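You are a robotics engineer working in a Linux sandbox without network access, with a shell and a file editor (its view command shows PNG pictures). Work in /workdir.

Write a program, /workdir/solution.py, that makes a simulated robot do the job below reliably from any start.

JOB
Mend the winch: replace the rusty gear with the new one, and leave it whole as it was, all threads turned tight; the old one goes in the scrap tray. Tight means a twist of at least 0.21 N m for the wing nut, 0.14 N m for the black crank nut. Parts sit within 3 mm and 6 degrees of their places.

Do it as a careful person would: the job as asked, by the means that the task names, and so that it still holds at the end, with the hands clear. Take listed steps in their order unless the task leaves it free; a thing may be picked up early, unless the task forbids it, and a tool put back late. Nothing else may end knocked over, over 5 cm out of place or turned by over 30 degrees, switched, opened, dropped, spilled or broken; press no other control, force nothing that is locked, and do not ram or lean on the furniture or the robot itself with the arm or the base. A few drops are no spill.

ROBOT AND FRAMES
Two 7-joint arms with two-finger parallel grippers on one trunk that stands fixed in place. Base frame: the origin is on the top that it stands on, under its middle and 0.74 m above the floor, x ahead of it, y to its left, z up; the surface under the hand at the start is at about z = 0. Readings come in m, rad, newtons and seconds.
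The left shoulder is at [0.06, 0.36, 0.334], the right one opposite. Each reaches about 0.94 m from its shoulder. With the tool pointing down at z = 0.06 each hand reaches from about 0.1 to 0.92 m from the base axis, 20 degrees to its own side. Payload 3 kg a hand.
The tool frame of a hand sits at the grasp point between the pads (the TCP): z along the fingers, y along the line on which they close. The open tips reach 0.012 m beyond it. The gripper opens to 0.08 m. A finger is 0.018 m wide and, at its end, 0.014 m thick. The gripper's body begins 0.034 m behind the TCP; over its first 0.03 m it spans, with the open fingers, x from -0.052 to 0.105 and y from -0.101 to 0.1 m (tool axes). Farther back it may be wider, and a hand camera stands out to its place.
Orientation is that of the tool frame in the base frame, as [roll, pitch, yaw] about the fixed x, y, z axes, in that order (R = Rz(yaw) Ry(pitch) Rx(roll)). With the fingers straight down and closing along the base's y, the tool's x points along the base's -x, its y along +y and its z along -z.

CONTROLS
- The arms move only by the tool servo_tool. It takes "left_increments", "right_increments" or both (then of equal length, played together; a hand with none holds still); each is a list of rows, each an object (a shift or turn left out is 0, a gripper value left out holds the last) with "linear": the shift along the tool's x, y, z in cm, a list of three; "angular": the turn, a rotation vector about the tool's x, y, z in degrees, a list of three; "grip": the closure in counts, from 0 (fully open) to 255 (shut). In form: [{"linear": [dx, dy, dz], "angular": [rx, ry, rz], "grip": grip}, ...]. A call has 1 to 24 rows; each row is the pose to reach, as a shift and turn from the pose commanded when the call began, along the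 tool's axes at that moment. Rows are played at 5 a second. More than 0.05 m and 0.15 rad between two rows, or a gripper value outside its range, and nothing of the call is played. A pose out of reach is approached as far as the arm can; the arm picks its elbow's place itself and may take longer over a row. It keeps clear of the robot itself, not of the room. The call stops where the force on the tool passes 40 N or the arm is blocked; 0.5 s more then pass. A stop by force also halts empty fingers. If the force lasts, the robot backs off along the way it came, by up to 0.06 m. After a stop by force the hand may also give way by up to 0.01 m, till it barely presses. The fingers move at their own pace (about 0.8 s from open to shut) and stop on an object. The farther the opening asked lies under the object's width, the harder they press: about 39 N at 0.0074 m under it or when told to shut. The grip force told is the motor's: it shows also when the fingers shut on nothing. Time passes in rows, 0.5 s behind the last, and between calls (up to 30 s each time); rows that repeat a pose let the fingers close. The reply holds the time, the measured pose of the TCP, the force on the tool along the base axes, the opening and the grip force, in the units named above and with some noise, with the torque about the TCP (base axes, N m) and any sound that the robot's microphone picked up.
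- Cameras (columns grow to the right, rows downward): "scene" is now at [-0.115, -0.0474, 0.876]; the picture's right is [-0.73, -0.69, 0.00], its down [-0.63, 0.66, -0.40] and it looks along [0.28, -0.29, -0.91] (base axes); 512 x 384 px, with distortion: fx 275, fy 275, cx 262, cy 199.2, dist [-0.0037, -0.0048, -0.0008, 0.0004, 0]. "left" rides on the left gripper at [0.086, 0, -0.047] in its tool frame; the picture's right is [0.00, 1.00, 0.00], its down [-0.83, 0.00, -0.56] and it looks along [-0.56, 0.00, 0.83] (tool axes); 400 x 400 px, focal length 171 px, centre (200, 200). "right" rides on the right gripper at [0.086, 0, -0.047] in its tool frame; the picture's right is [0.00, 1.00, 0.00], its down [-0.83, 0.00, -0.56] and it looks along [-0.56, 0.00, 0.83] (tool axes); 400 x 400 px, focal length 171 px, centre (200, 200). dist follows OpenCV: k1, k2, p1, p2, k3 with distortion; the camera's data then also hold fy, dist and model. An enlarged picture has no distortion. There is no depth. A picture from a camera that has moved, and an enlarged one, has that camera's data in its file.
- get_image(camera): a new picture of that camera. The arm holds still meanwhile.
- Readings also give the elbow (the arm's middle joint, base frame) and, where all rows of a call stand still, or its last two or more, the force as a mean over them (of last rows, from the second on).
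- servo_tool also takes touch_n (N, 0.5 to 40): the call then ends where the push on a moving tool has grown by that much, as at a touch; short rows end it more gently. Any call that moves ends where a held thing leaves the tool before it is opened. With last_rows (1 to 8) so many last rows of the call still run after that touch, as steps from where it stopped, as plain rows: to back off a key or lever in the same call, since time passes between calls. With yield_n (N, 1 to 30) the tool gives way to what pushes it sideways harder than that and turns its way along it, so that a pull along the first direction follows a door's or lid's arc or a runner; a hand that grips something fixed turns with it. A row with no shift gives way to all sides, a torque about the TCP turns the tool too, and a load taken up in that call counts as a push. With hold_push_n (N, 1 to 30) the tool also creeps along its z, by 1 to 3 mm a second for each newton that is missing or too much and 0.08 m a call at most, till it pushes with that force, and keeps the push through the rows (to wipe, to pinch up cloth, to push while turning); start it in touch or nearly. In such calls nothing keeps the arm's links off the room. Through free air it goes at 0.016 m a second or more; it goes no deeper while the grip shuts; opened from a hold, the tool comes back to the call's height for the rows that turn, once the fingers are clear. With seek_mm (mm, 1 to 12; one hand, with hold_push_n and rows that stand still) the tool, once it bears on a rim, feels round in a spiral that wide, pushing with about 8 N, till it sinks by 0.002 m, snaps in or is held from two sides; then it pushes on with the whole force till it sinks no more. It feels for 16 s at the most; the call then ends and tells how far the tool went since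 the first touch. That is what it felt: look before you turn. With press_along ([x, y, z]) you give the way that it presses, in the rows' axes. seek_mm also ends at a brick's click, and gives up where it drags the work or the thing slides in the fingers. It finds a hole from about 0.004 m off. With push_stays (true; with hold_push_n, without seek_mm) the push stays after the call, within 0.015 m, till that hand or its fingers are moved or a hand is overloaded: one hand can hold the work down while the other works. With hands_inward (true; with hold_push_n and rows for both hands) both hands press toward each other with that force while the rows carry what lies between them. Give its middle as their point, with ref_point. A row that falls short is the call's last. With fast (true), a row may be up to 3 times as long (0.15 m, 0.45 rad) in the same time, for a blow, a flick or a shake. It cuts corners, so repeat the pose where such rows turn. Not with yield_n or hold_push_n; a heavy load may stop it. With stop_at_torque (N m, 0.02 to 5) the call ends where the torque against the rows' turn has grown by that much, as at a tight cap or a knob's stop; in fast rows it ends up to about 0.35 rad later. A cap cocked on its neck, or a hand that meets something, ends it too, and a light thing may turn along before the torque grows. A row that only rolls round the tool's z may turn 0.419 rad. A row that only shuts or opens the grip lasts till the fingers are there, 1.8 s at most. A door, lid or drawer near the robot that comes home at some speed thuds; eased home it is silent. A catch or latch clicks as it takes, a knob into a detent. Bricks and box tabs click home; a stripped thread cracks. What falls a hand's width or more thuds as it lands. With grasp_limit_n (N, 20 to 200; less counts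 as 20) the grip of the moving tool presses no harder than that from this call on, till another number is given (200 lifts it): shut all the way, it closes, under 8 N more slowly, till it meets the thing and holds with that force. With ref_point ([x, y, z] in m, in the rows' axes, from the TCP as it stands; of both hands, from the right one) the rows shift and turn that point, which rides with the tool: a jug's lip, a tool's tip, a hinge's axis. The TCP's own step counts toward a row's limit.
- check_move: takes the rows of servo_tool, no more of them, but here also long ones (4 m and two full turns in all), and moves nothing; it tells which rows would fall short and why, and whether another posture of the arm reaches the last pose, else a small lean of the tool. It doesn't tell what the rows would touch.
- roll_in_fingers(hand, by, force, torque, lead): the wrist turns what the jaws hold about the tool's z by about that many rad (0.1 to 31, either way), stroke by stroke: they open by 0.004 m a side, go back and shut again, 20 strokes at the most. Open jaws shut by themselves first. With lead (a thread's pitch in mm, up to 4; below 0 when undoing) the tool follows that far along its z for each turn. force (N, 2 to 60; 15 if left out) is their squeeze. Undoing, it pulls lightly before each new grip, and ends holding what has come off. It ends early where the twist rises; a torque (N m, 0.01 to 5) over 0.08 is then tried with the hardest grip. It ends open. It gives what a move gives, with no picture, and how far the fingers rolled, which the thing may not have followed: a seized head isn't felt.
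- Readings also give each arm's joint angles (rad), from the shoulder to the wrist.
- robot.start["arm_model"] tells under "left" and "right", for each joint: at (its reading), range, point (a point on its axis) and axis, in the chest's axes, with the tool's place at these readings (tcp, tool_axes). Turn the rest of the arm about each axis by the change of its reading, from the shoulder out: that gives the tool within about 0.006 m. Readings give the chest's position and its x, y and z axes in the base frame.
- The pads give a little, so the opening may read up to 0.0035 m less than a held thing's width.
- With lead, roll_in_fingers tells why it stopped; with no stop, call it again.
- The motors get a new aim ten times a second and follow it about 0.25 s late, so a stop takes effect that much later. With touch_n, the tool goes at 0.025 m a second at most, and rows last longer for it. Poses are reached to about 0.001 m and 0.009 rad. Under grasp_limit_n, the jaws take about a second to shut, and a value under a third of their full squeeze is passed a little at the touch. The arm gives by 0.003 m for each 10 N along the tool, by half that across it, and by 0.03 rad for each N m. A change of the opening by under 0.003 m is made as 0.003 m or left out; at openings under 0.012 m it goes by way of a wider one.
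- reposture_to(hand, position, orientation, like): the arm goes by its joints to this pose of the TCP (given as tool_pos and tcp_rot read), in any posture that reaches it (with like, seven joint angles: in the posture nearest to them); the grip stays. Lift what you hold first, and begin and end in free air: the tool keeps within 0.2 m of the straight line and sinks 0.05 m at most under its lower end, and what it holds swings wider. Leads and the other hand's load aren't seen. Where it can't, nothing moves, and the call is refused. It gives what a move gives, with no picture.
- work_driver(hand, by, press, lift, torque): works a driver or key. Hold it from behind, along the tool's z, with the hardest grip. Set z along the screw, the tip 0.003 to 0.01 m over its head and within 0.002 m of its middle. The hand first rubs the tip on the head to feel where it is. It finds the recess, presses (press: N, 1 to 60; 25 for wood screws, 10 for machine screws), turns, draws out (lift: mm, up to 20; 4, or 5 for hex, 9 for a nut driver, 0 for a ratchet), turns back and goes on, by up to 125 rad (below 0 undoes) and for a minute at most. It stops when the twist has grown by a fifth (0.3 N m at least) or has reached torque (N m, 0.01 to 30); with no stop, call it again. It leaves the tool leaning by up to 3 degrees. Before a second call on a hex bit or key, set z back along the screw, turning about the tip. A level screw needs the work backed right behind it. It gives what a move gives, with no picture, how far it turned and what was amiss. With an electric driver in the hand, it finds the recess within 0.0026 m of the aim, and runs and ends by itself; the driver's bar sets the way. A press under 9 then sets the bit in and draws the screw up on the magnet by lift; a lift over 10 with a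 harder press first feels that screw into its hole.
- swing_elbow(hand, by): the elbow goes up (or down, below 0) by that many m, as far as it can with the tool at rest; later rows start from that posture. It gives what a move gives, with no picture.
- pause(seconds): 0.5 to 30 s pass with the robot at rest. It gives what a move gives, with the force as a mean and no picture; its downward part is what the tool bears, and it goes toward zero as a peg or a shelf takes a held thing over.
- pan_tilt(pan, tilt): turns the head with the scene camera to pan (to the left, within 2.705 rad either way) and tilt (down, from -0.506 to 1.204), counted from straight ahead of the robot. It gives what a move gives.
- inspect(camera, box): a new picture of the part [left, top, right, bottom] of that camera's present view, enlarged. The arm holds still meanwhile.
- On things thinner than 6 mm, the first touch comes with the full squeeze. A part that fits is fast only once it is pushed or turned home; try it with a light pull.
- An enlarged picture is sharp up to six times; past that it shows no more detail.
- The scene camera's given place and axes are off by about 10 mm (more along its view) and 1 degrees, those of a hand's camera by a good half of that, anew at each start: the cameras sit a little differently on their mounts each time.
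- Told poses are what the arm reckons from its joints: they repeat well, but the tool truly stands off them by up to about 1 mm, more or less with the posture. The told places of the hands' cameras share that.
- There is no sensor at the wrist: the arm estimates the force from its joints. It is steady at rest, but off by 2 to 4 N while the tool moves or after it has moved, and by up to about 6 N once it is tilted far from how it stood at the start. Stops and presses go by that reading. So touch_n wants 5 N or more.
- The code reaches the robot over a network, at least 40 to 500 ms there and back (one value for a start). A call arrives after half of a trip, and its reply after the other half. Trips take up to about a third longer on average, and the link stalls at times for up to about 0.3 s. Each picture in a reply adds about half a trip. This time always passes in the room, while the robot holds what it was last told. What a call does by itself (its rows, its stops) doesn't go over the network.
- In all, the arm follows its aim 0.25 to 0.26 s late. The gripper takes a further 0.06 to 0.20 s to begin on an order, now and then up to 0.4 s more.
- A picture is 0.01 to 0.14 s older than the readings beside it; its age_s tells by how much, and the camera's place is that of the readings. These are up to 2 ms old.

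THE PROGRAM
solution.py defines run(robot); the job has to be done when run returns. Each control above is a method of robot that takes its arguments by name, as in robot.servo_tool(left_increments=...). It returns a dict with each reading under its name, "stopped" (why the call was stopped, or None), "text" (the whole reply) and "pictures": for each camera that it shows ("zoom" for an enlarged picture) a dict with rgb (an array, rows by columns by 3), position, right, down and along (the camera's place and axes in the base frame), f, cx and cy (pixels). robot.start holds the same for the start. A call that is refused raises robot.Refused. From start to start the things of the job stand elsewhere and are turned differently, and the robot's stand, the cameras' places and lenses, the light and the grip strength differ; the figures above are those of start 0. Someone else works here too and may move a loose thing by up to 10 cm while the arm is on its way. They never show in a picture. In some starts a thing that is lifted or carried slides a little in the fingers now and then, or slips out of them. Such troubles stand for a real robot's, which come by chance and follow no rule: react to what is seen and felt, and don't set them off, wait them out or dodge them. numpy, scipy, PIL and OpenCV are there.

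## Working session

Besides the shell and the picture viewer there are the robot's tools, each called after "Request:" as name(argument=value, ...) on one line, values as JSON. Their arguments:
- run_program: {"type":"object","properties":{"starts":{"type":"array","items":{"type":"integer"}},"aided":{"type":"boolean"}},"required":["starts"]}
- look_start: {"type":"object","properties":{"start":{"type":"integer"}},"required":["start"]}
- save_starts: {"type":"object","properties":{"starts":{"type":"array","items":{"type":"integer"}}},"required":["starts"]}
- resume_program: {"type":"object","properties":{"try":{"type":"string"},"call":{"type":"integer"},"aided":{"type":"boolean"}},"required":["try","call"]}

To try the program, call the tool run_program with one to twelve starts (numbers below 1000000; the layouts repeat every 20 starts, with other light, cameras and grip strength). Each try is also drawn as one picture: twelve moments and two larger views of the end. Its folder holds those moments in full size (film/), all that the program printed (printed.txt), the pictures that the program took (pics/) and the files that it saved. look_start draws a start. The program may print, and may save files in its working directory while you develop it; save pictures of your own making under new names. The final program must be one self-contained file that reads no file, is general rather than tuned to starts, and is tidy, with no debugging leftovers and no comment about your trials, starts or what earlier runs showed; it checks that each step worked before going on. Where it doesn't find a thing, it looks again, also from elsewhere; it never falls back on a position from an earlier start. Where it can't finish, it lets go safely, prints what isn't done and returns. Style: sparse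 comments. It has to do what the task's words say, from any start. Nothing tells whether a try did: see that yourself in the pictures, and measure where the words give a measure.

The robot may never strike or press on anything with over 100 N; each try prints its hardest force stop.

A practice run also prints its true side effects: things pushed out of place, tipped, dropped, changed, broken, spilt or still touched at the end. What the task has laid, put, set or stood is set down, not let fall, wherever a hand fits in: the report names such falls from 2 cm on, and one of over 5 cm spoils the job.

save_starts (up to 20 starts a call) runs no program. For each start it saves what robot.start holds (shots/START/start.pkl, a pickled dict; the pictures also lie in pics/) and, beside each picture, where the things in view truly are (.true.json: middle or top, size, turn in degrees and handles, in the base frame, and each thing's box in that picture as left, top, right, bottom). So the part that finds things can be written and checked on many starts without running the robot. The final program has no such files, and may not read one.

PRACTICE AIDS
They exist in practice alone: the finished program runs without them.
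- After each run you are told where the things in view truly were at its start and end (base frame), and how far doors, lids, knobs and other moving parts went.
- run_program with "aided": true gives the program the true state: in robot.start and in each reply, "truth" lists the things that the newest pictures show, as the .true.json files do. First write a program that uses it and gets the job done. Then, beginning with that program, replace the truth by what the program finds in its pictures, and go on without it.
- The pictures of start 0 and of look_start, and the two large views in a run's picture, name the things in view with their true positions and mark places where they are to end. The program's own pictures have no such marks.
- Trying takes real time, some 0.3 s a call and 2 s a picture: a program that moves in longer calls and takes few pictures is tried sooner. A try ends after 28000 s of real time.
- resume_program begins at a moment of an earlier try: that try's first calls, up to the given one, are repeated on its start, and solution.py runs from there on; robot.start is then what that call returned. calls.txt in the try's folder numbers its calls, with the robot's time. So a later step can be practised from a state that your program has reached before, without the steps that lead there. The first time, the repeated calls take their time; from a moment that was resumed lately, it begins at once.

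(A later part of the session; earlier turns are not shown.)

```bash
cd /workdir; cat src/80_job.py
```

```text
STROKE = PI / 2  # the wrist turns a nut this far to either side of its middle


class Job(Hands):
    def __init__(self, robot):
        super().__init__(robot)
        self.arm = None  # the arm that works on the winch

    def plan_slide(self, places, costs):
        """The easiest arm, hold and place to slide the winch to."""
        winch, overlap, foot, options = self.winch, self.bench.overlap, self.winch.outline()[::6], []
        near, wide = self.heights(winch, margin=0), self.heights(winch, margin=0.035)
        for hold, arm in itertools.product(winch.holds(), self.arms):
            start, ends = winch.pose @ hold, places @ hold
            total = costs + winch.effort(places, hold) + 3 * (arm.strain(start) + arm.strain(ends)) + 0.02 * abs(arm.wrist(start))
            for k in (total + 3 * overlap(wide, ends, BODY).clip(0)).argsort()[:60]:
                way = winch.sweep(places[k], hold)
                if overlap(near, way, foot).max() < 0.002 and overlap(near, way @ hold, BODY).max() < 0:
                    tight = overlap(wide, way, foot).max().clip(0) + overlap(wide, way @ hold, BODY).max().clip(0)
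                    options.append((total[k] + 3 * (tight + arm.strain(way @ hold).max()), arm, hold, way))
        for _, arm, hold, way in sorted(options, key=lambda option: option[0])[:80]:
            if self.feasible(arm, arm.strain(way @ hold).max(), way[2::2] @ hold, way[0] @ hold):
                return arm, hold, way[-1]
        raise Stuck('the winch cannot be moved to where it is needed')

    def slide_winch(self, places, costs):
        winch = self.winch
        arm, hold, place = self.plan_slide(places, costs)
        hold = self.grasp(arm, winch, hold)
        arm.held = winch
        arm.follow(winch.sweep(place, hold) @ hold, 0.005, 0.03)
        self.release(arm)
        self.sight(arm, winch)
        if norm((winch.pose - place)[:2, 3]) > 0.015 or abs(heading(inverse(place) @ winch.pose)) > 0.15:
            raise Setback('the winch did not follow the hand')

    def make_room(self):
        """Chooses the arm for the work; a winch that stands too near the robot is slid clear of it."""
        now = self.winch.pose
        pins = np.array([[-STUD, 0, 0], [STUD, 0, 0], [SPINDLE, 0, 0]])
        swept = np.concatenate([pin + 0.11 * circle(16) + 0.105 * Z for pin in pins])

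        def awkward(arm, places):
            crowding = arm.crowding(pins @ places[:, :3, :3].transpose(0, 2, 1) + places[:, None, :3, 3]).max(1)
            return crowding + self.bench.overlap(self.heights(self.winch, margin=0.005), places, swept).clip(0)

        def errands(arm):
            return sum(0.01 * (arm.crowding(thing.pose[:3, 3]) > 0.01) for thing in (self.new, self.tray))

        self.arm = min(self.arms, key=lambda arm: awkward(arm, now[None])[0] + errands(arm))
        if awkward(self.arm, now[None])[0] > 0.015:
            places = np.array([moved(T, shift) for T in turned(now, np.linspace(-1.2, 1.2, 13)) for shift in grid(0.25, 0.0125)])
            places = places[np.min([arm.crowding(places[:, :3, 3]) for arm in self.arms], 0) < 0.01]
            costs = np.min([20 * awkward(arm, places) + errands(arm) for arm in self.arms], 0) + np.linalg.norm((places - now)[:, :3, 3], axis=1)
            costs += 20 * self.bench.overlap(self.heights(self.winch, margin=0.025), places, self.winch.outline()[::6]).clip(0)
            self.slide_winch(places, costs)
            self.arm = min(self.arms, key=lambda arm: awkward(arm, self.winch.pose[None])[0] + errands(arm))

    def put_back(self):
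        off = inverse(self.origin) @ self.winch.pose
        if norm(off[:2, 3]) > 0.025 or abs(heading(off)) > 0.3:
            misses = grid(0.01, 0.005, (X, Y, 10 * Z))
            self.slide_winch(np.array([self.origin @ level([x, y, 0], yaw) for x, y, yaw in misses]), abs(misses) @ [3, 3, 0.3])

    def calibrate(self):
        """Fits the camera's mount and the winch to close pictures from three sides."""
        arm, winch, views, poses = self.arm, self.winch, [], []
        for wrist in (-1.7, 0, 1.7):
            self.travel(arm, arm.over(winch.pose[:3, 3] + 0.15 * Z, wrist), 0.04)
            views.append(arm.look(np.r_[winch.corners(), apply(arm.at, fingertips(arm.width))], 0.02))
            self.trace(views[-1], winch)
            poses.append(fit(views[-1:], winch.shape, winch.pose, (0.01, 0.01, 0.01, 0.03, 0.03, 0.2)))
        if max(norm((T - poses[0])[:3, 3]) for T in poses) > 0.015:
            raise Setback('the winch has moved')
        T = reconcile(views, winch.shape, poses)
        arm.mount.error[:3] += T[2, 3] * arm.mount.told[2, :3]
        winch.pose = level(T[:3, 3] * [1, 1, 0], heading(T))
        for part in [self.crank] + self.wings:
            self.trace_fitted(views[-1], part)
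        self.crank.seat = winch.fitted[self.crank]

    def on_axis(self, nut, wrist, height):
        """The tool's pose on a nut that stands that high over its seat."""
        return self.arm.over(apply(self.winch.pose @ nut.seat, nut.grip + height * Z), wrist)

    def spiral(self, nut, start, end, swing, lift=0.0):
        """Poses that turn the hand about the nut's axis and follow its thread."""
        wrists = np.linspace(start, end, 1 + min(24, max(1, math.ceil(abs(end - start) / swing))))[1:]
        return [self.on_axis(nut, wrist, nut.height(wrist - start) + lift) for wrist in wrists]

    def note(self, nut, angle, wrist):
        nut.undone += angle
        seat = inverse(self.winch.pose) @ self.on_axis(nut, wrist, nut.height()) @ inverse(hand(nut.grip, 0))
        self.winch.take(nut, seat)

    def turn_nut(self, nut, start, end, swing=0.32, **options):
        """Turns a nut with the fingers as they are; gives the wrist's angle reached, and whether the twist stopped it."""
        arm = self.arm
        lead = math.copysign(nut.play * (arm.width > nut.width + 0.005), end - start)
        stopped = arm.play(self.spiral(nut, arm.wrist(arm.goal), end + lead, swing), **options)
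        reached = np.clip(arm.wrist(arm.goal) - lead, min(start, end), max(start, end))
        self.note(nut, reached - start, reached)
        if stopped and 'torque' not in stopped:
            raise Setback('the hand was stopped on the %s' % nut.name)
        return reached, bool(stopped)

    def regrip(self, nut, start, end):
        """Lets the nut go, turns back and takes it again for driving."""
        arm, height = self.arm, nut.height()
        if abs(arm.joints[2]) > 1:
            arm.jaws(nut.opening)
            arm.straighten()
        rows = [(wrist, 0) for wrist in np.linspace(arm.wrist(arm.goal), start, 3)[1:]]
        rows += [(wrist, nut.hop) for wrist in np.linspace(start, end, 9)]
        rows += [(end, share * nut.hop) for share in (0.6, 0.3, 0, 0)]
        poses = [self.on_axis(nut, wrist, height + above) for wrist, above in rows]
        stopped = arm.play(poses, {1: nut.opening, len(rows) - 1: nut.driving})
        if stopped or (arm.at - arm.goal)[2, 3] > 0.002 and arm.force[2] > 4 or not (nut.driving or arm.grips(nut.width)):
            raise Setback('the fingers missed the %s' % nut.name)

    def comes_off(self):
        """Tells by a light pull whether the nut in the fingers is free."""
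        arm = self.arm
        start, z = arm.goal, arm.at[2, 3]
        for height in (0.003, 0.005):
            arm.play([moved(start, (z - start[2, 3] + height) * Z)] * 2)
            if arm.at[2, 3] - z < height - 0.002:
                arm.play([start])
                return False
        return True

    def grasp_nut(self, nut, wrist):
        """Takes a nut on its thread with the wrist as near to that angle as it goes; gives the angle."""
        arm, holds = self.arm, nut.holds()
        angles = [arm.wrist(self.where(nut) @ hold) for hold in holds]
        self.grasp(arm, nut, holds[np.argmin([abs(angle - wrist) + 10 * (abs(angle) > 2.4) for angle in angles])])
        return arm.wrist(arm.at)

    def unscrew(self, nut):
        """Runs a nut up its thread, and keeps hold of it for the last turn."""
        arm = self.arm
        wrist = self.grasp_nut(nut, -STROKE)
        while nut.undone < 2 * THREAD:
            self.turn_nut(nut, wrist, STROKE)
            if nut.undone > 0.9 * THREAD and arm.grips(nut.width) and self.comes_off():
                nut.in_hand = inverse(hand(nut.grip, 0))
                return self.lift(arm, nut)
            if nut.driving and nut.undone + PI > 0.9 * THREAD:
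                arm.jaws(nut.opening + 0.005)
                wrist = self.grasp_nut(nut, -STROKE)
            else:
                wrist = -STROKE
                self.regrip(nut, STROKE, wrist)
        raise Stuck('the %s does not come off' % nut.name)

    def take_off(self, part):
        if isinstance(part, Nut) and part in self.winch.fitted:
            self.unscrew(part)
        if part in self.winch.fitted or self.arm.held:
            self.park(part, [self.arm], [self.arm])

    def in_tray(self, part):
        return part in self.loose() and (abs(apply(inverse(self.tray.pose) @ part.pose, part.shape.corners()))[:, :2] < [0.078, 0.063]).all()

    def tray_plan(self, arms, anyhow):
        shifts, anyhow = grid(0.03, 0.015) * [1.5, 1, 1], anyhow or self.old.fallen()
        stance = self.old.stances(anyhow)[0]
        places = np.array([self.tray.pose @ level(shift + 0.004 * Z, yaw) @ stance for shift in shifts for yaw in np.arange(12) * PI / 6])
        return self.choose(self.old, places, np.repeat(np.linalg.norm(shifts, axis=1), 12), arms, anyhow)

    def scrap(self):
        """Takes the rusty gear to the tray, by way of the bench if one hand can't do it."""
        old, tray = self.old, self.tray
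        if self.in_tray(old):
            return
        plan = self.tray_plan([self.arm], False)
        if not plan and (old in self.winch.fitted or self.arm.held):
            self.park(old, [self.arm], {self.arm, min(self.arms, key=lambda arm: arm.crowding(tray.pose[:3, 3]))})
        plan = plan or self.tray_plan(self.arms, True)
        if not plan:
            self.park(old, self.arms, self.arms)
            raise Setback('the scrap tray is hard to reach')
        arm, place = plan[0], inverse(tray.pose) @ self.take_up(old, plan)
        self.travel(arm, moved(tray.pose @ place, 0.05 * Z) @ inverse(old.in_hand))
        self.trace(arm.look(tray.corners(), 0.025), tray)
        self.set_down(arm, tray.pose @ place)
        if not self.in_tray(old):
            raise Setback('the rusty gear is not in the tray')

    def fetch(self, part, seats):
        """Picks a part up; gives the one of these seats that suits the wrist best."""
        for _ in range(5):
            places = np.array([self.winch.pose @ seat for seat in seats])
            plan = not part.fallen() and self.choose(part, places, np.zeros(len(places)), [self.arm], seats=True)
            if plan and plan[0] is self.arm:
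                return inverse(self.winch.pose) @ self.take_up(part, plan)
            self.park(part, self.arms, [self.arm] if self.arm.crowding(self.where(part)[:3, 3]) < 0.01 else self.arms)
        raise Stuck('the %s cannot be taken in the way it has to be fitted' % part.name)

    def align(self, part, seat, height):
        """Brings the held part that high over its seat, after a look at both."""
        arm, winch = self.arm, self.winch

        def over(above):
            return winch.pose @ moved(seat, (height + above) * Z) @ inverse(part.in_hand)

        aside = 0.1 * winch.pose[:3, 1] * (part is self.plate)  # the plate would hide the winch
        self.travel(arm, min((moved(over(0.022), sign * aside) for sign in (-1, 1)), key=lambda T: arm.strain(T) + 0.1 * T[0, 3]))
        self.trace(arm.look(winch.corners(), 0.025), winch)
        self.go(arm, over(0.022))
        if self.trace_held(arm):
            arm.move(over(0.022))
        if max(arm.lower(over(0.01)), arm.lower(over(0))) > 0.003:
            self.start_over(part, 'met something over the winch')

    def start_over(self, part, reason):
        """Takes the held part back to the bench, to be gripped afresh."""
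        self.lift(self.arm, part)
        self.park(part, [self.arm], [self.arm])
        raise Setback('the %s %s' % (part.name, reason))

    def push_home(self, part, place):
        """Lowers the held part onto its place. Where it catches, it is rubbed round under a light push, then tried a little turned."""
        arm = self.arm
        sizes = np.r_[np.linspace(0.001, 0.003, 21), 0.002, 0, 0]
        shifts = sizes[:, None] * [turn(0.75 * k * Z)[0] for k in range(24)]
        homes = [place @ level(0 * Z, k * 0.0006 / part.lever) @ inverse(part.in_hand) for k in (0, 1, -1, 2, -2, 0)]
        for home, following in zip(homes, homes[1:]):
            for rubbed in (False, True):
                if arm.lower(moved(home, -0.004 * Z)) < 0.006:
                    if home is not homes[0]:
                        arm.play([homes[0]])
                    return
                if not rubbed:
                    arm.play([moved(arm.goal, shift) for shift in shifts], hold_push_n=4)
                    arm.goal = moved(arm.goal, (arm.at - arm.goal)[2, 3] * Z)
                arm.rise(arm.at[2, 3] + 0.002)
            arm.follow([moved(following, (arm.goal - following)[2, 3] * Z)])
        self.start_over(part, 'does not go home')

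    def is_home(self, part):
        return part in self.winch.fitted and (self.winch.fitted[part] - part.seat)[2, 3] < 0.003

    def put_on(self, part):
        arm, winch = self.arm, self.winch
        seat = level(part.seat[:3, 3], heading(self.crank.seat) if part in (self.crank, self.new) else 0)
        if self.is_home(part) and abs(wrap(heading(winch.fitted[part]) - heading(seat), part.period)) < 0.08:
            return
        seat = self.fetch(part, turned(seat, np.arange(0, 6, part.period)))
        self.align(part, seat, PIN_TOP + 0.002 - seat[2, 3])
        self.push_home(part, winch.pose @ seat)
        self.release(arm)
        winch.take(part, seat)
        self.sight(arm, part)
        if not self.is_home(part):
            raise Setback('the %s is not home' % part.name)

    def start_thread(self, nut):
        """Sets a nut on its thread and gives it the first half turn."""
        arm = self.arm
        nut.undone = THREAD
        self.fetch(nut, turned(nut.seat, np.arange(0, 6, nut.period or PI / 6)))
        hold = hand(nut.grip, hand_yaw(inverse(nut.in_hand)))
        self.align(nut, inverse(self.winch.pose) @ self.on_axis(nut, STROKE, 0) @ inverse(hold), nut.height() + 0.004)
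        skew = inverse(nut.in_hand @ hold)
        lift = arm.lower(self.on_axis(nut, STROKE, 0) @ skew, 5) - nut.height() - 0.001
        arm.play([T @ skew for T in self.spiral(nut, STROKE, STROKE, 1, lift) + self.spiral(nut, STROKE, -STROKE, 0.2, lift)])
        if self.comes_off():
            self.start_over(nut, 'did not catch the thread')
        arm.held = None
        self.note(nut, -2 * STROKE, -STROKE)

    def engage(self, nut):
        """Closes the fingers for driving."""
        arm = self.arm
        if abs(arm.width - max(nut.driving, nut.width)) > 0.004:
            arm.jaws(nut.driving)
        if not (nut.driving or arm.grips(nut.width)):
            raise Setback('the fingers missed the %s' % nut.name)

    def twist(self, nut):
        """How hard the fingers twist the nut: the change of the wrist's reading as they let go."""
        arm = self.arm
        arm.rest()
        loaded = arm.twist
        arm.jaws(nut.opening + 0.007)
        arm.rest()
        arm.goal = arm.at  # a load shifts the arm's aim
        return loaded - arm.twist

    def screw_on(self, nut):
        """Runs a nut down its thread, and tightens it in small steps until the measured twist is ample."""
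        arm, wanted = self.arm, nut.tight + 0.12
        if nut in self.winch.fitted and nut.undone > THREAD - STROKE:
            self.unscrew(nut)
        if nut in self.winch.fitted:
            wrist = self.grasp_nut(nut, STROKE)
        else:
            self.start_thread(nut)
            wrist = -STROKE
        twists, stopped, limit = [0.0], False, min(nut.undone, 0) - PI
        while min(twists[-2:]) < wanted and twists[-1] < wanted + 0.12:
            if nut.undone < limit:
                raise Setback('the %s does not get tight' % nut.name)
            if wrist < 0.1 - STROKE:
                self.regrip(nut, wrist, wrist + PI)
                wrist += PI
            self.engage(nut)
            if nut.undone > 0.5 and twists[-1] < 0.1 and not stopped:
                wrist, stopped = self.turn_nut(nut, wrist, max(wrist - nut.undone + 0.3, -STROKE), stop_at_torque=0.45)
            else:
                step = 0.05 if stopped else 0.04 + 0.5 * (wanted - np.clip(twists[-1], 0, wanted))
                wrist, stopped = self.turn_nut(nut, wrist, wrist - step, 0.06)
                twists.append(self.twist(nut))
        arm.rise(arm.goal[2, 3] + 0.03)
        if nut.undone > THREAD / 3:
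            self.unscrew(nut)
            self.start_over(nut, 'jammed on its thread')

    def steps(self):
        """What is to be done, in order: the words for it, the method and its arguments."""
        steps = [('find the things', self.survey), ('make room', self.make_room), ('measure the winch', self.calibrate)]
        steps += [('take the %s off' % part.name, self.take_off, part) for part in self.stack[::-1]]
        steps += [('scrap the rusty gear', self.scrap)]
        steps += [('fit the %s' % part.name, self.screw_on if isinstance(part, Nut) else self.put_on, part) for part in [self.new] + self.stack]
        return steps + [('put the winch back', self.put_back), ('clear the hands', self.make_way)]

    def recover(self):
        """Gets the hands clear, and finds what was lost."""
        for arm in self.arms:
            arm.goal = arm.at
            if arm.held is self.winch or not arm.held and arm.at[2, 3] < OVER:
                arm.let_go(0.006)
                arm.retreat(OVER + 0.02)
            elif arm.held:
                self.lift(arm, arm.held)
        for thing in self.loose():
            if thing.lost:
                self.find(thing)

    def do(self, step, *parts):
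        for attempt in range(8):
            try:
                if attempt:
                    self.recover()
                return step(*parts)
            except (Setback, self.robot.Refused) as trouble:
                print('Trying again:', trouble)
        raise Stuck('too many setbacks')

    def give_up(self):
        """Puts down what the hands hold, and takes them away."""
        for arm in self.arms:
            if arm.held not in (None, self.winch):
                with contextlib.suppress(Setback, Stuck, self.robot.Refused):
                    self.lift(arm, arm.held)
                    self.park(arm.held, [arm], [arm])
            with contextlib.suppress(Setback, self.robot.Refused):
                if arm.held:
                    arm.lower(moved(arm.goal, -arm.goal[2, 3] * Z))
                arm.let_go(GAP)
                arm.rise(HIGH)


def run(robot):
    job = Job(robot)
    steps = job.steps()
    for k, (_, *step) in enumerate(steps):
        try:
            job.do(*step)
        except Stuck as trouble:
            job.give_up()
            print('Stopped: %s. Not done: %s.' % (trouble, ', '.join(words for words, *_ in steps[k:])))
            return
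    print('The winch is mended.')
```

```bash
cd /workdir; cat src/50_things.py; cat dev/log.py; cat dev/resume.py; cat /tmp/ed.py
```

```text
# How freely a pose may be fitted: three shifts (m) and three turns (rad).
ON_BENCH = 0.005, 0.005, 0.0003, 0.003, 0.003, 0.2
FALLEN = 0.005, 0.005, 0.001, 0.15, 0.15, 0.2
PROPPED = 0.005, 0.005, 0.005, 0.3, 0.3, 0.3
ON_PIN = 0.0005, 0.0005, 0.002, 0.035, 0.035, 0.3
IN_HAND = 0.001, 0.0005, 0.001, 0.005, 0.02, 0.01
SLID = 0.002, 0.0005, 0.004, 0.01, 0.1, 0.02
THREAD = 12 * PI  # the length of the winch's threads
GAP = 0.014  # by how much the fingers open wider than what they take


class Thing:
    """Something that the job needs; period is the turn after which it looks the same."""

    def __init__(self, name, shape, colour, period):
        self.name, self.shape, self.colour, self.period = name, shape, colour, period
        self.pose, self.lost, self.falls = None, False, ()

    def corners(self):
        return apply(self.pose, self.shape.corners())

    def outline(self):
        return np.concatenate([self.shape.corners(), self.shape.edges[::5, 0]])

    def extent(self):
        return norm(np.ptp(self.shape.corners(), axis=0)) / 2

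    def turns(self, span, step=0.003):
        """Turns about z to try within that span, each moving the thing's rim by step."""
        step /= np.linalg.norm(self.shape.corners()[:, :2], axis=1).max()
        return grid(min(span, self.period / 2), step, ([1],))[:, 0]

    def resting(self, R):
        """The pose in which the thing lies on the origin with that orientation, and the height of its middle."""
        corners = self.shape.corners() @ R.T
        low, high = corners.min(0), corners.max(0)
        return pose(-np.r_[(low + high)[:2] / 2, low[2]], R), (high - low)[2] / 2


class Part(Thing):
    """A thing that the fingers take at grip, with the hand at one of the yaws; falls are the turns that lay it over."""

    def __init__(self, name, shape, colour, period, seat, grip, yaws, falls=(), waist=0.0, lever=0.01, sag=0.0, deeper=0.0):
        super().__init__(name, shape, colour, period)
        self.seat, self.grip, self.yaws = pose(seat), np.array(grip), np.radians(yaws)
        self.falls, self.waist = falls, waist  # fallen over, it is held at its waist
        self.lever = lever  # how far from its axis it has to fit
        self.sag = pose(R=turn(-sag * X))  # how it hangs on its seat
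        self.deeper = deeper  # how much lower a leaning hand has to take it
        self.in_hand = None

    def fallen(self):
        return self.pose is not None and lean(self.pose) > 0.4

    def toppling(self):
        """The level axis about which the part has fallen over."""
        across = self.pose[:3, 0 if abs(self.pose[2, 2]) > 0.9 or self.period != 2 * PI else 1] * [1, 1, 0]
        return unit(across * (1 if np.cross(Z, self.pose[:3, 2]) @ across >= 0 else -1))

    def holds(self, anyhow=False):
        """Poses of the tool on the part that serve to fit it or stand it up; with anyhow, only to move it on the bench."""
        frame, grip, ways = np.eye(4), self.grip - anyhow * self.deeper * Z, itertools.product(self.yaws, [0])
        if self.fallen():
            p, axis = apply(self.pose, self.waist * Z), self.toppling()
            p[2] = max(p[2], self.corners()[:, 2].min() + 0.013)
            frame, grip, ways = inverse(self.pose) @ level(p, math.atan2(-axis[0], axis[1])), 0 * Z, ((0, 0.78), (PI, -0.5))
        if anyhow:
            ways = itertools.product(self.yaws if len(self.yaws) > 2 and not self.fallen() else np.arange(4) * PI / 2, TILTS)
        holds = [frame @ hand(grip + (0.009 * math.sin(abs(tilt)) + 0.012 * (math.cos(tilt) - 1)) * Z, yaw) @ pose(R=turn(tilt * Y))
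                 for yaw, tilt in ways]
        return [hold @ pose(self.fallen() * np.mean(self.sides(hold)) * Y) for hold in holds
                if apply(inverse(hold), self.shape.corners())[:, 2].min() > -0.03 and 0 < self.span(hold) < 0.06]

    def stances(self, anyhow=False):
        """How it may be set down: upright, or, if it has fallen over, as nearly so as the hand gets it."""
        if not self.fallen():
            return [np.eye(4)]
        angles = [0] if anyhow else np.minimum(lean(self.pose) - np.array([0, 0.25, 0.5]), [1.6, 1.35, 1.1])
        return [self.resting(turn(-angle * self.toppling()) @ self.pose[:3, :3])[0] for angle in angles]

    def sides(self, hold):
        """Where along their way the pads meet the part."""
        ticks = np.arange(-0.05, 0.05, 0.0004)
        points = apply(hold, grid(0.009, 0.003, (X, Z))[:, None] + 0.002 * Z + ticks[:, None] * Y)
        inside = sum((points @ planes[:, :3].T + planes[:, 3] < 0).all(2).any(0) for planes, _ in self.shape.solids)
        return ticks[inside > 0][[0, -1]] if inside.any() else np.zeros(2)

    def span(self, hold):
        return np.ptp(self.sides(hold))


class Nut(Part):
    """A threaded part. Open fingers drive wings after some play, and rise by hop to turn back over them."""

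    def __init__(self, *part, pitch, tight, play=0.0, hop=0.0, **more):
        super().__init__(*part, **more)
        self.pitch, self.tight, self.play, self.hop = pitch, tight, play, hop
        self.width = self.span(hand(self.grip, 0))
        self.opening = self.width + 0.011
        self.driving = self.opening if play else 0.0
        self.undone = 0.0  # rad from its tight place

    def height(self, turned=0.0):
        return np.clip(self.undone + turned, 0, THREAD) * self.pitch / (2 * PI)


def gear(name, colour):
    return Part(name, gear_shape(), colour, PI / 3, (SPINDLE, 0, 0.012), (0, 0, 0.085), range(30, 360, 60), [1.6 * X], 0.062)


def wing_nut(x):
    falls = [turn_vector(UPRIGHT[:3, :3] @ turn(roll * Z)) for roll in (-0.35, 0, 0.35)] + [2.1 * X, PI * X]
    return Nut('wing nut', wing_shape(), 'steel', PI, (x, 0, 0.058), (0, 0, 0.024), (0, 180), falls, 0.012,
               pitch=0.001, tight=0.21, play=0.5, hop=0.01, deeper=0.0095)


def black_nut():
    return Nut('black nut', knob_shape(), 'black', 0, (SPINDLE, 0, 0.1), (0, 0, 0.0155), range(0, 360, 30), [1.57 * X, PI * X], 0.01,
               pitch=0.00125, tight=0.14)


def crank():
    return Part('crank', crank_shape(), 'steel', 2 * PI, (SPINDLE, 0, 0.0835), (0, 0, 0.0185), (0, 180),
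                np.outer([-1.57, -1.0, -0.5, 0.5, 1.0, 1.57], Y), 0.02, sag=0.052)


def cover_plate():
    return Part('cover plate', plate_shape(), 'blue', 2 * PI, (0, 0, 0.054), (-0.03, 0, 0.0155), (0, 180),
                [0.25 * Y, -0.25 * Y, PI * X, (PI - 0.25) * Y, (0.25 - PI) * Y], lever=STUD)


class Winch(Part):
    """The frame with the parts that are on it. Whole, it is held by the cover plate, leaning away from the crank."""
    AXLE = -0.09 * X  # led by its other end, it turns about this point

    def __init__(self, parts):
        super().__init__('winch', frame_shape(), 'blue', 2 * PI, (0, 0, 0), (0, 0, 0), ())
        self.frame, self.fitted = self.shape, {}
        for part in parts:
            self.take(part, part.seat)

    def take(self, part, seat):
        self.fitted[part], part.pose, part.lost = seat, None, False
        self.rebuild()

    def give_up(self, part):
        part.pose = self.pose @ self.fitted.pop(part)
        self.rebuild()

    def rebuild(self):
        self.shape = Shape().add(self.frame)
        for part, seat in self.fitted.items():
            self.shape.add(part.shape, seat @ part.sag)

    def covers(self, point):
        return (abs(apply(inverse(self.pose), point)[:2]) < [0.095, 0.05]).all()

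    def holds(self, anyhow=False):
        return [pose([x, 0, z], turn(tilt * Y)) @ hand(0 * Z, yaw)
                for x, z, tilt, yaw in ((-0.04, 0.068, -0.2, 0), (-0.04, 0.068, -0.35, PI), (0.083, 0.059, 0.5, PI), (0.083, 0.059, 0.6, 0))]

    def bends(self, places, hold):
        """The turns before and after the straight way to each place. Held at its end, it only runs lengthwise."""
        steps = inverse(self.pose) @ places
        shifts = steps[:, :3, :3] @ self.AXLE + steps[:, :3, 3] - self.AXLE
        first = wrap(np.arctan2(shifts[:, 1], shifts[:, 0]), PI) * (np.linalg.norm(shifts, axis=1) > 0.01) * (hold[0, 3] > 0)
        return first, np.arctan2(steps[:, 1, 0], steps[:, 0, 0]) - first

    def effort(self, places, hold):
        return abs(np.array(self.bends(places, hold))).sum(0) * (0.1 if hold[0, 3] > 0 else 1)

    def sweep(self, place, hold):
        (first,), (second,) = self.bends(place[None], hold)
        a, b = apply(self.pose, self.AXLE), apply(place, self.AXLE)
        ticks = np.linspace(0, 3, 25)
        shares, angles = np.interp(ticks, range(4), [0, 0, 1, 1]), np.interp(ticks, range(4), [0, first, first, first + second])
        return np.array([level(a + share * (b - a), heading(self.pose) + angle) @ pose(-self.AXLE) for share, angle in zip(shares, angles)])


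# ---- development tail: logging and checkpoints ----
import pickle as _pickle, os as _os, traceback as _tb, time as _time
np.set_printoptions(precision=2, suppress=True, linewidth=220)
RESUME = None


class _Log:
    f = None
    calls = 0
    truth = {}
    pic = 0


def log(*a):
    if _Log.f is None:
        _Log.f = open('log.txt', 'w')
    print(*a, file=_Log.f, flush=True)


_print = print


def print(*a, **k):
    if 'file' not in k:
        log('!!', *a)
    _print(*a, **k)


def _pp(T):
    return '[%.1f %.1f %.1f] yaw %.1f lean %.1f' % (*(T[:3, 3] * 1000), math.degrees(heading(T)), math.degrees(lean(T)))


class _Proxy:
    def __init__(self, robot):
        self._r, self.start, self.Refused = robot, robot.start, robot.Refused

    def __getattr__(self, name):
        def call(**kw):
            r = getattr(self._r, name)(**kw)
            _Log.calls += 1
            side = 'left' if 'left_increments' in kw or kw.get('hand') == 'left' or kw.get('camera') == 'left' else 'right' if name != 'pause' else _Log.side
            _Log.side = side
            opts = {k: (len(v) if k.endswith('increments') else round(v, 3) if isinstance(v, float) else v) for k, v in kw.items()}
            if name == 'pause' and not _Log.every:
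                _Log.reply = r
                return r
            s = '  #%d %s %s' % (_Log.calls, name, ' '.join('%s=%s' % (k[:5], v) for k, v in opts.items()))
            if name == 'check_move':
                s += ' ' + r['text'][:160]
            elif side + '_tool_pos' in r and name not in ('inspect', 'get_image'):
                T = pose(r[side + '_tool_pos'], Rotation.from_euler('xyz', r[side + '_tcp_rot']).as_matrix())
                q = r[side + '_joint angles']
                s += ' t%.0f %s f%s tq %.2f w %.1f q3 %.2f q7 %.2f q2 %.2f ey %.2f' % (r['clock'], _pp(T @ FLIP), np.array(r[side + '_ft_force']).round(0), r[side + '_wrist_torque'][2], r[side + '_width'] * 1000, q[2], q[6], q[1], r[side + '_elbow'][1])
                if r['stopped']:
                    s += ' STOP ' + r['stopped'].replace('the force on the tool changed by as much as was asked', 'touch').replace("the commanded pose now lies on the row's line, as far along as the tool got", 'line').replace('stopped in ', '')[:150]
                s += ''.join(' | ' + l for l in r['text'].split('\n') if not l.startswith(('left', 'right', 'chest', 'head', 'clock', 'stopped', 'truth', 'stops so far')) and l.strip())[:200]
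            log(s)
            job = _Log.job
            for arm in job.arms if job and name == 'servo_tool' else ():
                if arm.held and arm.side == side:
                    want = T @ arm.held.in_hand
                    c = arm.held.shape.corners()
                    mid = apply(want, (c.min(0) + c.max(0)) / 2)
                    ts = [t for t in r.get('truth', []) if 'centre' in t and arm.held.name.split()[0] in t['name'] and arm.held.name.split()[-1] == t['name'].split()[-1]]
                    if ts:
                        t = min(ts, key=lambda t: norm(np.array(t['centre']) - mid))
                        d = T[:3, :3].T @ (np.array(t['centre']) - mid) * 1000
                        if norm(d) > 2.5 or abs(t['tilt'] - math.degrees(lean(want))) > 2:
                            log('        SLID?', t['name'], d.round(1), 'tilt', t['tilt'], 'vs %.1f' % math.degrees(lean(want)))
            seen = {}
            for t in r.get('truth', []):
                if 'centre' in t and any(k in t['name'] for k in ('winch', 'gear', 'nut', 'tray')):
                    seen.setdefault(t['name'], []).append(t)
            for n, ts in seen.items():
                now = ' & '.join('%s y%s t%s z%s' % (t['centre'], t['yaw'], t['tilt'], t['foot_top_z'][0]) for t in ts)
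                if now != _Log.truth.get(n) and (name != 'servo_tool' or r['stopped'] or _Log.every):
                    _Log.truth[n] = now
                    log('        T', n, now)
            return r
        return call


_Log.every, _Log.side, _Log.job = False, 'right', None
_match = match


def match(views, shape, poses, *a, **k):
    t = _time.time()
    T, q = _match(views, shape, poses, *a, **k)
    log('     match n%d %s q %.2f (%.1fs)' % (len(shape.edges), _pp(T), q, _time.time() - t))
    return T, q


_support = support


def support(views, shape, T, others=()):
    q = _support(views, shape, T, others)
    if __import__('sys')._getframe(1).f_code.co_name == 'trace_held':
        log('     nominal q %.2f' % q, _pp(T))
    return q


_reconcile = reconcile


def reconcile(views, shape, poses):
    T = _reconcile(views, shape, poses)
    log('     reconciled', _pp(T), ['%.2f/%.2f' % (_support([v], shape, T), _support([v], v.fingers, v.tool)) for v in views])
    return T


def _trace(cls, name):
    inner = getattr(cls, name)

    def outer(self, *a, **k):
        log('   >', name, *[x.name if isinstance(x, Thing) else x.side if isinstance(x, Arm) else '%.4f' % x if isinstance(x, float) else '' for x in a])
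        before = name == 'trace_held' and a[0].held.in_hand
        r = inner(self, *a, **k)
        if name == 'trace_held':
            h = inverse(a[0].held.in_hand) @ FLIP
            d = a[0].held.in_hand @ inverse(before)
            log('     hold', _pp(h), 'slid %s' % r, 'change', d[:3, 3] * 1000, np.degrees(turn_vector(d[:3, :3])), 'world', _pp(a[0].at @ a[0].held.in_hand))
        if name == 'twist':
            log('     twist %.2f at %.0f' % (r, math.degrees(a[0].undone)))
        if name == 'calibrate':
            log('     mount', self.arm.mount.error * 1000, _pp(self.winch.pose))
        if name == 'second_look':
            log('     second %.2f' % r[0], _pp(r[1]))
        if name in ('choose', 'plan_slide'):
            log('     plan', r and (r[0].side, _pp(r[1] @ FLIP), _pp(r[2])))
        return r
    setattr(cls, name, outer)


for _n in 'choose plan_slide grasp lift set_down trace_held trace_fitted align slide_winch park find recover push_home calibrate twist start_thread on_seat guesses second_look start_over give_up'.split():
    if hasattr(Job, _n):
        _trace(Job, _n)
_do = Job.do


def _state(job):
    import copy
    robot = job.robot
    job.robot = job.arms[0].robot = job.arms[1].robot = None
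    mod = __import__('sys').modules
    try:
        return _dump(job)
    finally:
        job.robot = job.arms[0].robot = job.arms[1].robot = robot


class _P(_pickle.Pickler):
    def persistent_id(self, o):
        if isinstance(o, type) and globals().get(o.__name__) is o and o.__name__ in ('Job', 'Arm', 'Mount', 'Bench', 'Shape', 'Thing', 'Part', 'Nut', 'Winch'):
            return o.__name__


class _U(_pickle.Unpickler):
    def persistent_load(self, n):
        return globals()[n]


def _dump(o):
    import io, zlib
    b = io.BytesIO()
    _P(b).dump(o)
    return zlib.compress(b.getvalue())


def _logged_do(self, step, *parts):
    _Log.step += 1
    _Log.job = self
    if _Log.step <= _Log.skip:
        return
    log('== step', _Log.step, step.__name__, *[p.name for p in parts], 'after call', _Log.calls)
    open('job%02d.bin' % _Log.step, 'wb').write(_state(self))
    return _do(self, step, *parts)


Job.do = _logged_do
_Log.step = _Log.skip = 0
_run, _init = run, Job.__init__


def _resumed_init(self, robot):
    import io, zlib
    self.__dict__.update(_U(io.BytesIO(zlib.decompress(RESUME[0]))).load().__dict__)
    self.robot = self.arms[0].robot = self.arms[1].robot = robot
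    _Log.skip, _Log.calls = RESUME[1] - 1, RESUME[2]
    self.tray.shape = tray_shape()
    for a, b in zip([self.old, self.new] + self.stack, [gear('rusty gear', 'rust'), gear('new gear', 'gold'), cover_plate(), wing_nut(-STUD), wing_nut(STUD), crank(), black_nut()]):
        a.__dict__.update({k: v for k, v in b.__dict__.items() if k not in ('pose', 'lost', 'seat', 'in_hand', 'undone')})
    for arm in self.arms:
        arm.bumps = 0
    self.shunned = []
    _Log.job = self


def run(robot):
    if RESUME:
        Job.__init__ = _resumed_init
    try:
        _run(_Proxy(robot))
    except Exception:
        log(_tb.format_exc())
        print(_tb.format_exc()[-600:])
    print('steps', _Log.step)
"""resume.py run step [extras...]: builds a solution that goes on from that step; prints the call to resume at."""
import sys, re, subprocess
run, step = sys.argv[1], int(sys.argv[2])
call = int(re.search(r'== step %d .*after call (\d+)' % step, open('/workdir/runs/%s/log.txt' % run).read())[1])
open('/tmp/resume_tail.py', 'w').write('\nRESUME = (%r, %d, %d)\n' % (open('/workdir/runs/%s/job%02d.bin' % (run, step), 'rb').read(), step, call))
subprocess.run(['/workdir/dev/build.sh', 'dev/log.py', '/tmp/resume_tail.py'] + sys.argv[3:])
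print('resume', run, 'call', call)
def sub(p, old, new, count=1):
    s=open(p).read()
    assert s.count(old)>=1, (p, old)
    open(p,'w').write(s.replace(old,new,count))
def between(p, a, b, new):
    s=open(p).read(); i=s.index(a); j=s.index(b,i)
    open(p,'w').write(s[:i]+new+s[j:])
```

```bash
cd /workdir; ls runs | tail -8; cat dev/show.sh; W=175 dev/show.sh 045_start216 12 | tail -75
```

```text
040_start214
040_start216
040_start218
041_start204
042_start204
043_start218
044_start218
045_start216
#!/bin/bash
# show.sh run first-step [last-step]: condensed log
awk -v a="$2" -v b="${3:-$2}" '/^== step/{s=$3} s>=a&&s<=b' /workdir/runs/$1/log.txt | sed -e 's/servo_tool //; s/ lean / l/; s/ yaw / y/; s/  */ /g; s/ q3 [-0-9.]*//; s/ (right hand)//; s/ (left hand)//' | cut -c1-${W:-170}
 #389 left_=1 t723 [340.3 141.4 88.0] y-173.0 l0.3 f[-4. -2. 4.] tq 0.01 w 2.5 q7 -2.38 q2 0.04 ey 0.30
 #390 left_=15 t727 [341.8 141.7 87.9] y7.1 l0.3 f[ 0. -2. 3.] tq 0.10 w 13.3 q7 0.78 q2 0.04 ey 0.30
 #391 left_=12 stop_=0.45 t730 [341.5 141.5 86.5] y158.2 l0.2 f[ 2. -1. 1.] tq 0.02 w 13.6 q7 -2.84 q2 0.04 ey 0.30
 #392 left_=15 t734 [341.5 141.9 87.0] y6.9 l0.1 f[ 1. -2. 2.] tq -0.04 w 13.3 q7 0.79 q2 0.04 ey 0.30
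 #393 left_=12 stop_=0.45 t737 [341.7 141.6 86.3] y158.4 l0.3 f[ 1. -2. 2.] tq -0.02 w 13.6 q7 -2.83 q2 0.04 ey 0.31
 #394 left_=15 t741 [341.3 141.6 86.9] y7.1 l0.3 f[ 1. -1. 4.] tq 0.00 w 13.3 q7 0.84 q2 0.04 ey 0.31
 #395 left_=12 stop_=0.45 t744 [341.7 141.7 85.7] y158.2 l0.1 f[-0. -2. 4.] tq 0.06 w 13.6 q7 -2.78 q2 0.05 ey 0.31
 #396 left_=15 t748 [342.0 141.7 86.7] y7.0 l0.1 f[ 1. -2. 2.] tq 0.15 w 13.3 q7 0.84 q2 0.05 ey 0.31
 #397 left_=12 stop_=0.45 t751 [341.9 141.7 85.9] y158.3 l0.1 f[ 2. -2. 4.] tq 0.10 w 13.6 q7 -2.69 q2 0.07 ey 0.32
 #398 left_=15 t754 [341.9 141.6 85.6] y7.0 l0.0 f[ 1. -0. 2.] tq 0.02 w 13.3 q7 0.91 q2 0.07 ey 0.32
 #399 left_=12 stop_=0.45 t758 [341.6 141.6 85.4] y158.2 l0.1 f[-0. 0. 3.] tq 0.19 w 13.6 q7 -2.22 q2 0.33 ey 0.40
 #400 left_=1 t759 [341.6 141.6 85.4] y158.3 l0.1 f[-1. 0. 4.] tq 0.15 w 13.6 q7 -2.22 q2 0.33 ey 0.40
 #401 swing_elbow hand=left by=0.2 t760 [341.6 141.6 85.5] y158.4 l0.0 f[-0. -0. 2.] tq 0.17 w 13.6 q7 -2.46 q2 0.17 ey 0.35
 T wing nut [0.341, 0.142, 0.07] y7.0 t0 z0.061 & [0.39, -0.22, 0.01] y-120.0 t0 z0.0
 #402 left_=15 t764 [341.2 141.8 85.3] y7.0 l0.0 f[ 2. -1. 4.] tq 0.05 w 13.3 q7 1.00 q2 0.09 ey 0.33
 #403 left_=12 stop_=0.45 t767 [341.7 141.6 84.8] y158.2 l0.2 f[ 0. -2. 3.] tq 0.01 w 13.6 q7 -2.04 q2 0.59 ey 0.47
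 #404 left_=1 t768 [341.7 141.6 84.8] y158.6 l0.2 f[ 1. -2. 4.] tq -0.01 w 13.6 q7 -2.03 q2 0.59 ey 0.47
 #405 swing_elbow hand=left by=0.2 t769 [341.2 141.6 84.4] y158.6 l0.1 f[ 0. -1. 3.] tq -0.09 w 13.3 q7 -2.46 q2 0.16 ey 0.35
 T wing nut [0.341, 0.142, 0.07] y-173.0 t0 z0.06 & [0.39, -0.22, 0.01] y-120.0 t0 z0.0
 #406 left_=15 t773 [341.6 142.2 84.6] y7.1 l0.1 f[-0. -0. 3.] tq 0.03 w 13.3 q7 0.97 q2 0.09 ey 0.32
 #407 left_=12 stop_=0.45 t776 [341.7 141.8 84.6] y158.1 l0.2 f[ 0. -0. 2.] tq 0.04 w 13.6 q7 -2.06 q2 0.55 ey 0.46
 #408 left_=1 t777 [341.7 141.8 84.6] y158.4 l0.2 f[ 1. -1. 3.] tq 0.05 w 13.6 q7 -2.06 q2 0.55 ey 0.46
 #409 swing_elbow hand=left by=0.2 t778 [341.4 141.8 84.1] y158.4 l0.2 f[1. 0. 2.] tq 0.10 w 13.3 q7 -2.42 q2 0.19 ey 0.36
 T wing nut [0.341, 0.142, 0.069] y6.0 t0 z0.06 & [0.39, -0.22, 0.01] y-120.0 t0 z0.0
 #410 left_=15 t782 [341.1 142.1 84.5] y7.1 l0.1 f[0. 1. 2.] tq -0.09 w 13.3 q7 0.99 q2 0.09 ey 0.32
 #411 left_=12 stop_=0.45 t786 [341.7 141.5 83.7] y158.2 l0.3 f[ 2. -3. 5.] tq 0.00 w 13.6 q7 -2.07 q2 0.53 ey 0.45
 #412 left_=1 t786 [341.7 141.5 83.7] y158.6 l0.2 f[ 2. -2. 4.] tq -0.01 w 13.6 q7 -2.06 q2 0.53 ey 0.45
 #413 swing_elbow hand=left by=0.2 t788 [341.4 141.5 83.5] y158.6 l0.2 f[ 2. -1. 3.] tq -0.06 w 13.3 q7 -2.46 q2 0.17 ey 0.35
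 T wing nut [0.341, 0.142, 0.069] y-173.0 t0 z0.059 & [0.39, -0.22, 0.01] y-120.0 t0 z0.0
 #414 left_=15 t792 [341.2 141.8 83.5] y7.1 l0.2 f[ 1. -2. 2.] tq 0.14 w 13.3 q7 0.99 q2 0.09 ey 0.32
 #415 left_=12 stop_=0.45 t795 [341.7 141.6 83.6] y158.2 l0.0 f[ 1. -3. 2.] tq 0.03 w 13.6 q7 -2.07 q2 0.52 ey 0.45
 #416 left_=1 t796 [341.8 141.6 83.6] y158.4 l0.0 f[ 1. -3. 3.] tq 0.02 w 13.6 q7 -2.06 q2 0.52 ey 0.45
 #417 swing_elbow hand=left by=0.2 t797 [341.3 141.4 83.2] y158.4 l0.0 f[ 1. -1. 2.] tq -0.11 w 13.3 q7 -2.56 q2 0.12 ey 0.33
 T wing nut [0.341, 0.142, 0.068] y6.0 t0 z0.059 & [0.39, -0.22, 0.01] y-120.0 t0 z0.0
 #418 left_=15 t801 [341.2 141.9 83.6] y7.2 l0.0 f[ 1. -0. 4.] tq 0.10 w 13.3 q7 0.95 q2 0.08 ey 0.32
 #419 left_=12 stop_=0.45 t804 [341.8 141.6 83.4] y158.1 l0.3 f[-0. -2. 4.] tq -0.05 w 13.6 q7 -2.15 q2 0.41 ey 0.42
 #420 left_=1 t805 [341.8 141.6 83.4] y158.6 l0.3 f[-0. -2. 4.] tq -0.08 w 13.6 q7 -2.15 q2 0.41 ey 0.42
 #421 swing_elbow hand=left by=0.2 t806 [341.9 141.9 83.0] y158.6 l0.3 f[-1. -3. 3.] tq -0.19 w 13.3 q7 -2.48 q2 0.16 ey 0.35
 T wing nut [0.341, 0.142, 0.068] y-174.0 t0 z0.058 & [0.39, -0.22, 0.01] y-120.0 t0 z0.0
 #422 left_=15 t810 [341.2 141.7 82.7] y7.2 l0.2 f[2. 1. 1.] tq 0.02 w 13.3 q7 0.96 q2 0.09 ey 0.32
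 #423 left_=11 stop_=0.45 t812 [341.7 141.9 82.7] y175.4 l0.2 f[-0. 0. 2.] tq -0.04 w 13.6 q7 -1.84 q2 0.41 ey 0.42
 #424 left_=4 t814 [341.7 141.9 82.7] y163.8 l0.2 f[ 0. -0. 3.] tq 0.15 w 13.9 q7 -2.01 q2 0.45 ey 0.43
 > twist wing nut
 #426 left_=1 t816 [341.7 141.9 82.7] y163.8 l0.2 f[1. 0. 3.] tq 0.08 w 21.1 q7 -2.01 q2 0.45 ey 0.43
 twist 0.07 at 5
 #428 left_=1 t823 [341.7 141.8 82.7] y163.9 l0.2 f[ 0. -0. 4.] tq 0.10 w 14.3 q7 -2.01 q2 0.45 ey 0.43
 #429 swing_elbow hand=left by=0.2 t825 [341.7 141.9 82.0] y164.0 l0.0 f[ 0. -1. 0.] tq 0.11 w 12.1 q7 -2.52 q2 0.10 ey 0.33
 T wing nut [0.341, 0.142, 0.068] y10.0 t0 z0.058 & [0.39, -0.22, 0.01] y-120.0 t0 z0.0
 #430 left_=15 t828 [340.9 142.2 82.0] y12.4 l0.0 f[-0. -1. 3.] tq -0.01 w 14.3 q7 1.01 q2 0.07 ey 0.31
 #431 left_=12 t832 [341.2 141.5 81.4] y-25.7 l0.1 f[ 1. -1. 2.] tq -0.10 w 13.6 q7 0.37 q2 0.08 ey 0.32
 > twist wing nut
 #433 left_=1 t834 [341.2 141.5 81.4] y-25.7 l0.1 f[ 1. -1. 2.] tq -0.13 w 20.8 q7 0.37 q2 0.08 ey 0.32
 twist 0.01 at -4
 #435 left_=1 t836 [341.2 141.5 81.3] y-25.7 l0.1 f[ 1. -1. 2.] tq -0.10 w 13.6 q7 0.37 q2 0.08 ey 0.32
 #436 left_=4 t838 [341.2 141.7 81.8] y-37.1 l0.2 f[ 0. -2. 1.] tq -0.07 w 13.6 q7 0.17 q2 0.08 ey 0.32
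 > twist wing nut
 #438 left_=1 t840 [341.3 141.7 81.8] y-37.0 l0.1 f[ 0. -2. 2.] tq -0.08 w 20.8 q7 0.17 q2 0.08 ey 0.32
 twist -0.01 at -16
 #440 left_=1 t842 [341.2 141.7 81.8] y-37.0 l0.2 f[-0. -2. 2.] tq -0.08 w 13.6 q7 0.17 q2 0.08 ey 0.32
 #441 left_=4 t844 [340.6 142.9 82.3] y-48.5 l0.3 f[-0. 1. 2.] tq 0.07 w 13.6 q7 -0.01 q2 0.08 ey 0.32
 > twist wing nut
 #443 left_=1 t846 [340.6 142.6 82.1] y-49.0 l0.3 f[-1. 1. 2.] tq 0.07 w 20.5 q7 -0.01 q2 0.08 ey 0.32
 twist 0.01 at -28
 #445 left_=1 t848 [340.6 142.6 82.1] y-49.0 l0.3 f[-1. 0. 2.] tq 0.07 w 13.6 q7 -0.01 q2 0.08 ey 0.32
 #446 left_=4 t850 [340.9 141.6 82.6] y-60.1 l0.1 f[ 0. -0. 3.] tq 0.50 w 13.6 q7 -0.22 q2 0.08 ey 0.32
 > twist wing nut
 #448 left_=1 t853 [340.9 141.6 82.5] y-60.6 l0.1 f[1. 1. 3.] tq 0.13 w 20.5 q7 -0.23 q2 0.08 ey 0.32
 twist 0.36 at -39
 #450 left_=1 t855 [340.9 141.6 82.6] y-59.9 l0.1 f[0. 0. 3.] tq 0.46 w 13.3 q7 -0.21 q2 0.08 ey 0.32 STOP row 1: the held thing left the tool; the commanded pose is now the m
 T wing nut [0.341, 0.142, 0.067] y-30.0 t0 z0.058 & [0.39, -0.22, 0.01] y-120.0 t0 z0.0
 #451 left_=1 t856 [340.9 141.6 82.5] y-61.8 l0.2 f[-2. 2. 8.] tq 0.65 w 13.9 q7 -0.25 q2 0.09 ey 0.32
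 > twist wing nut
 #453 left_=1 t858 [340.9 141.6 82.5] y-61.9 l0.1 f[ 1. -0. 3.] tq 0.13 w 20.5 q7 -0.24 q2 0.08 ey 0.32
 twist 0.41 at -41
 #455 left_=1 t860 [340.9 141.9 112.1] y-62.4 l0.2 f[ 2. -0. 4.] tq -0.01 w 20.5 q7 -0.58 q2 -0.09 ey 0.30
```

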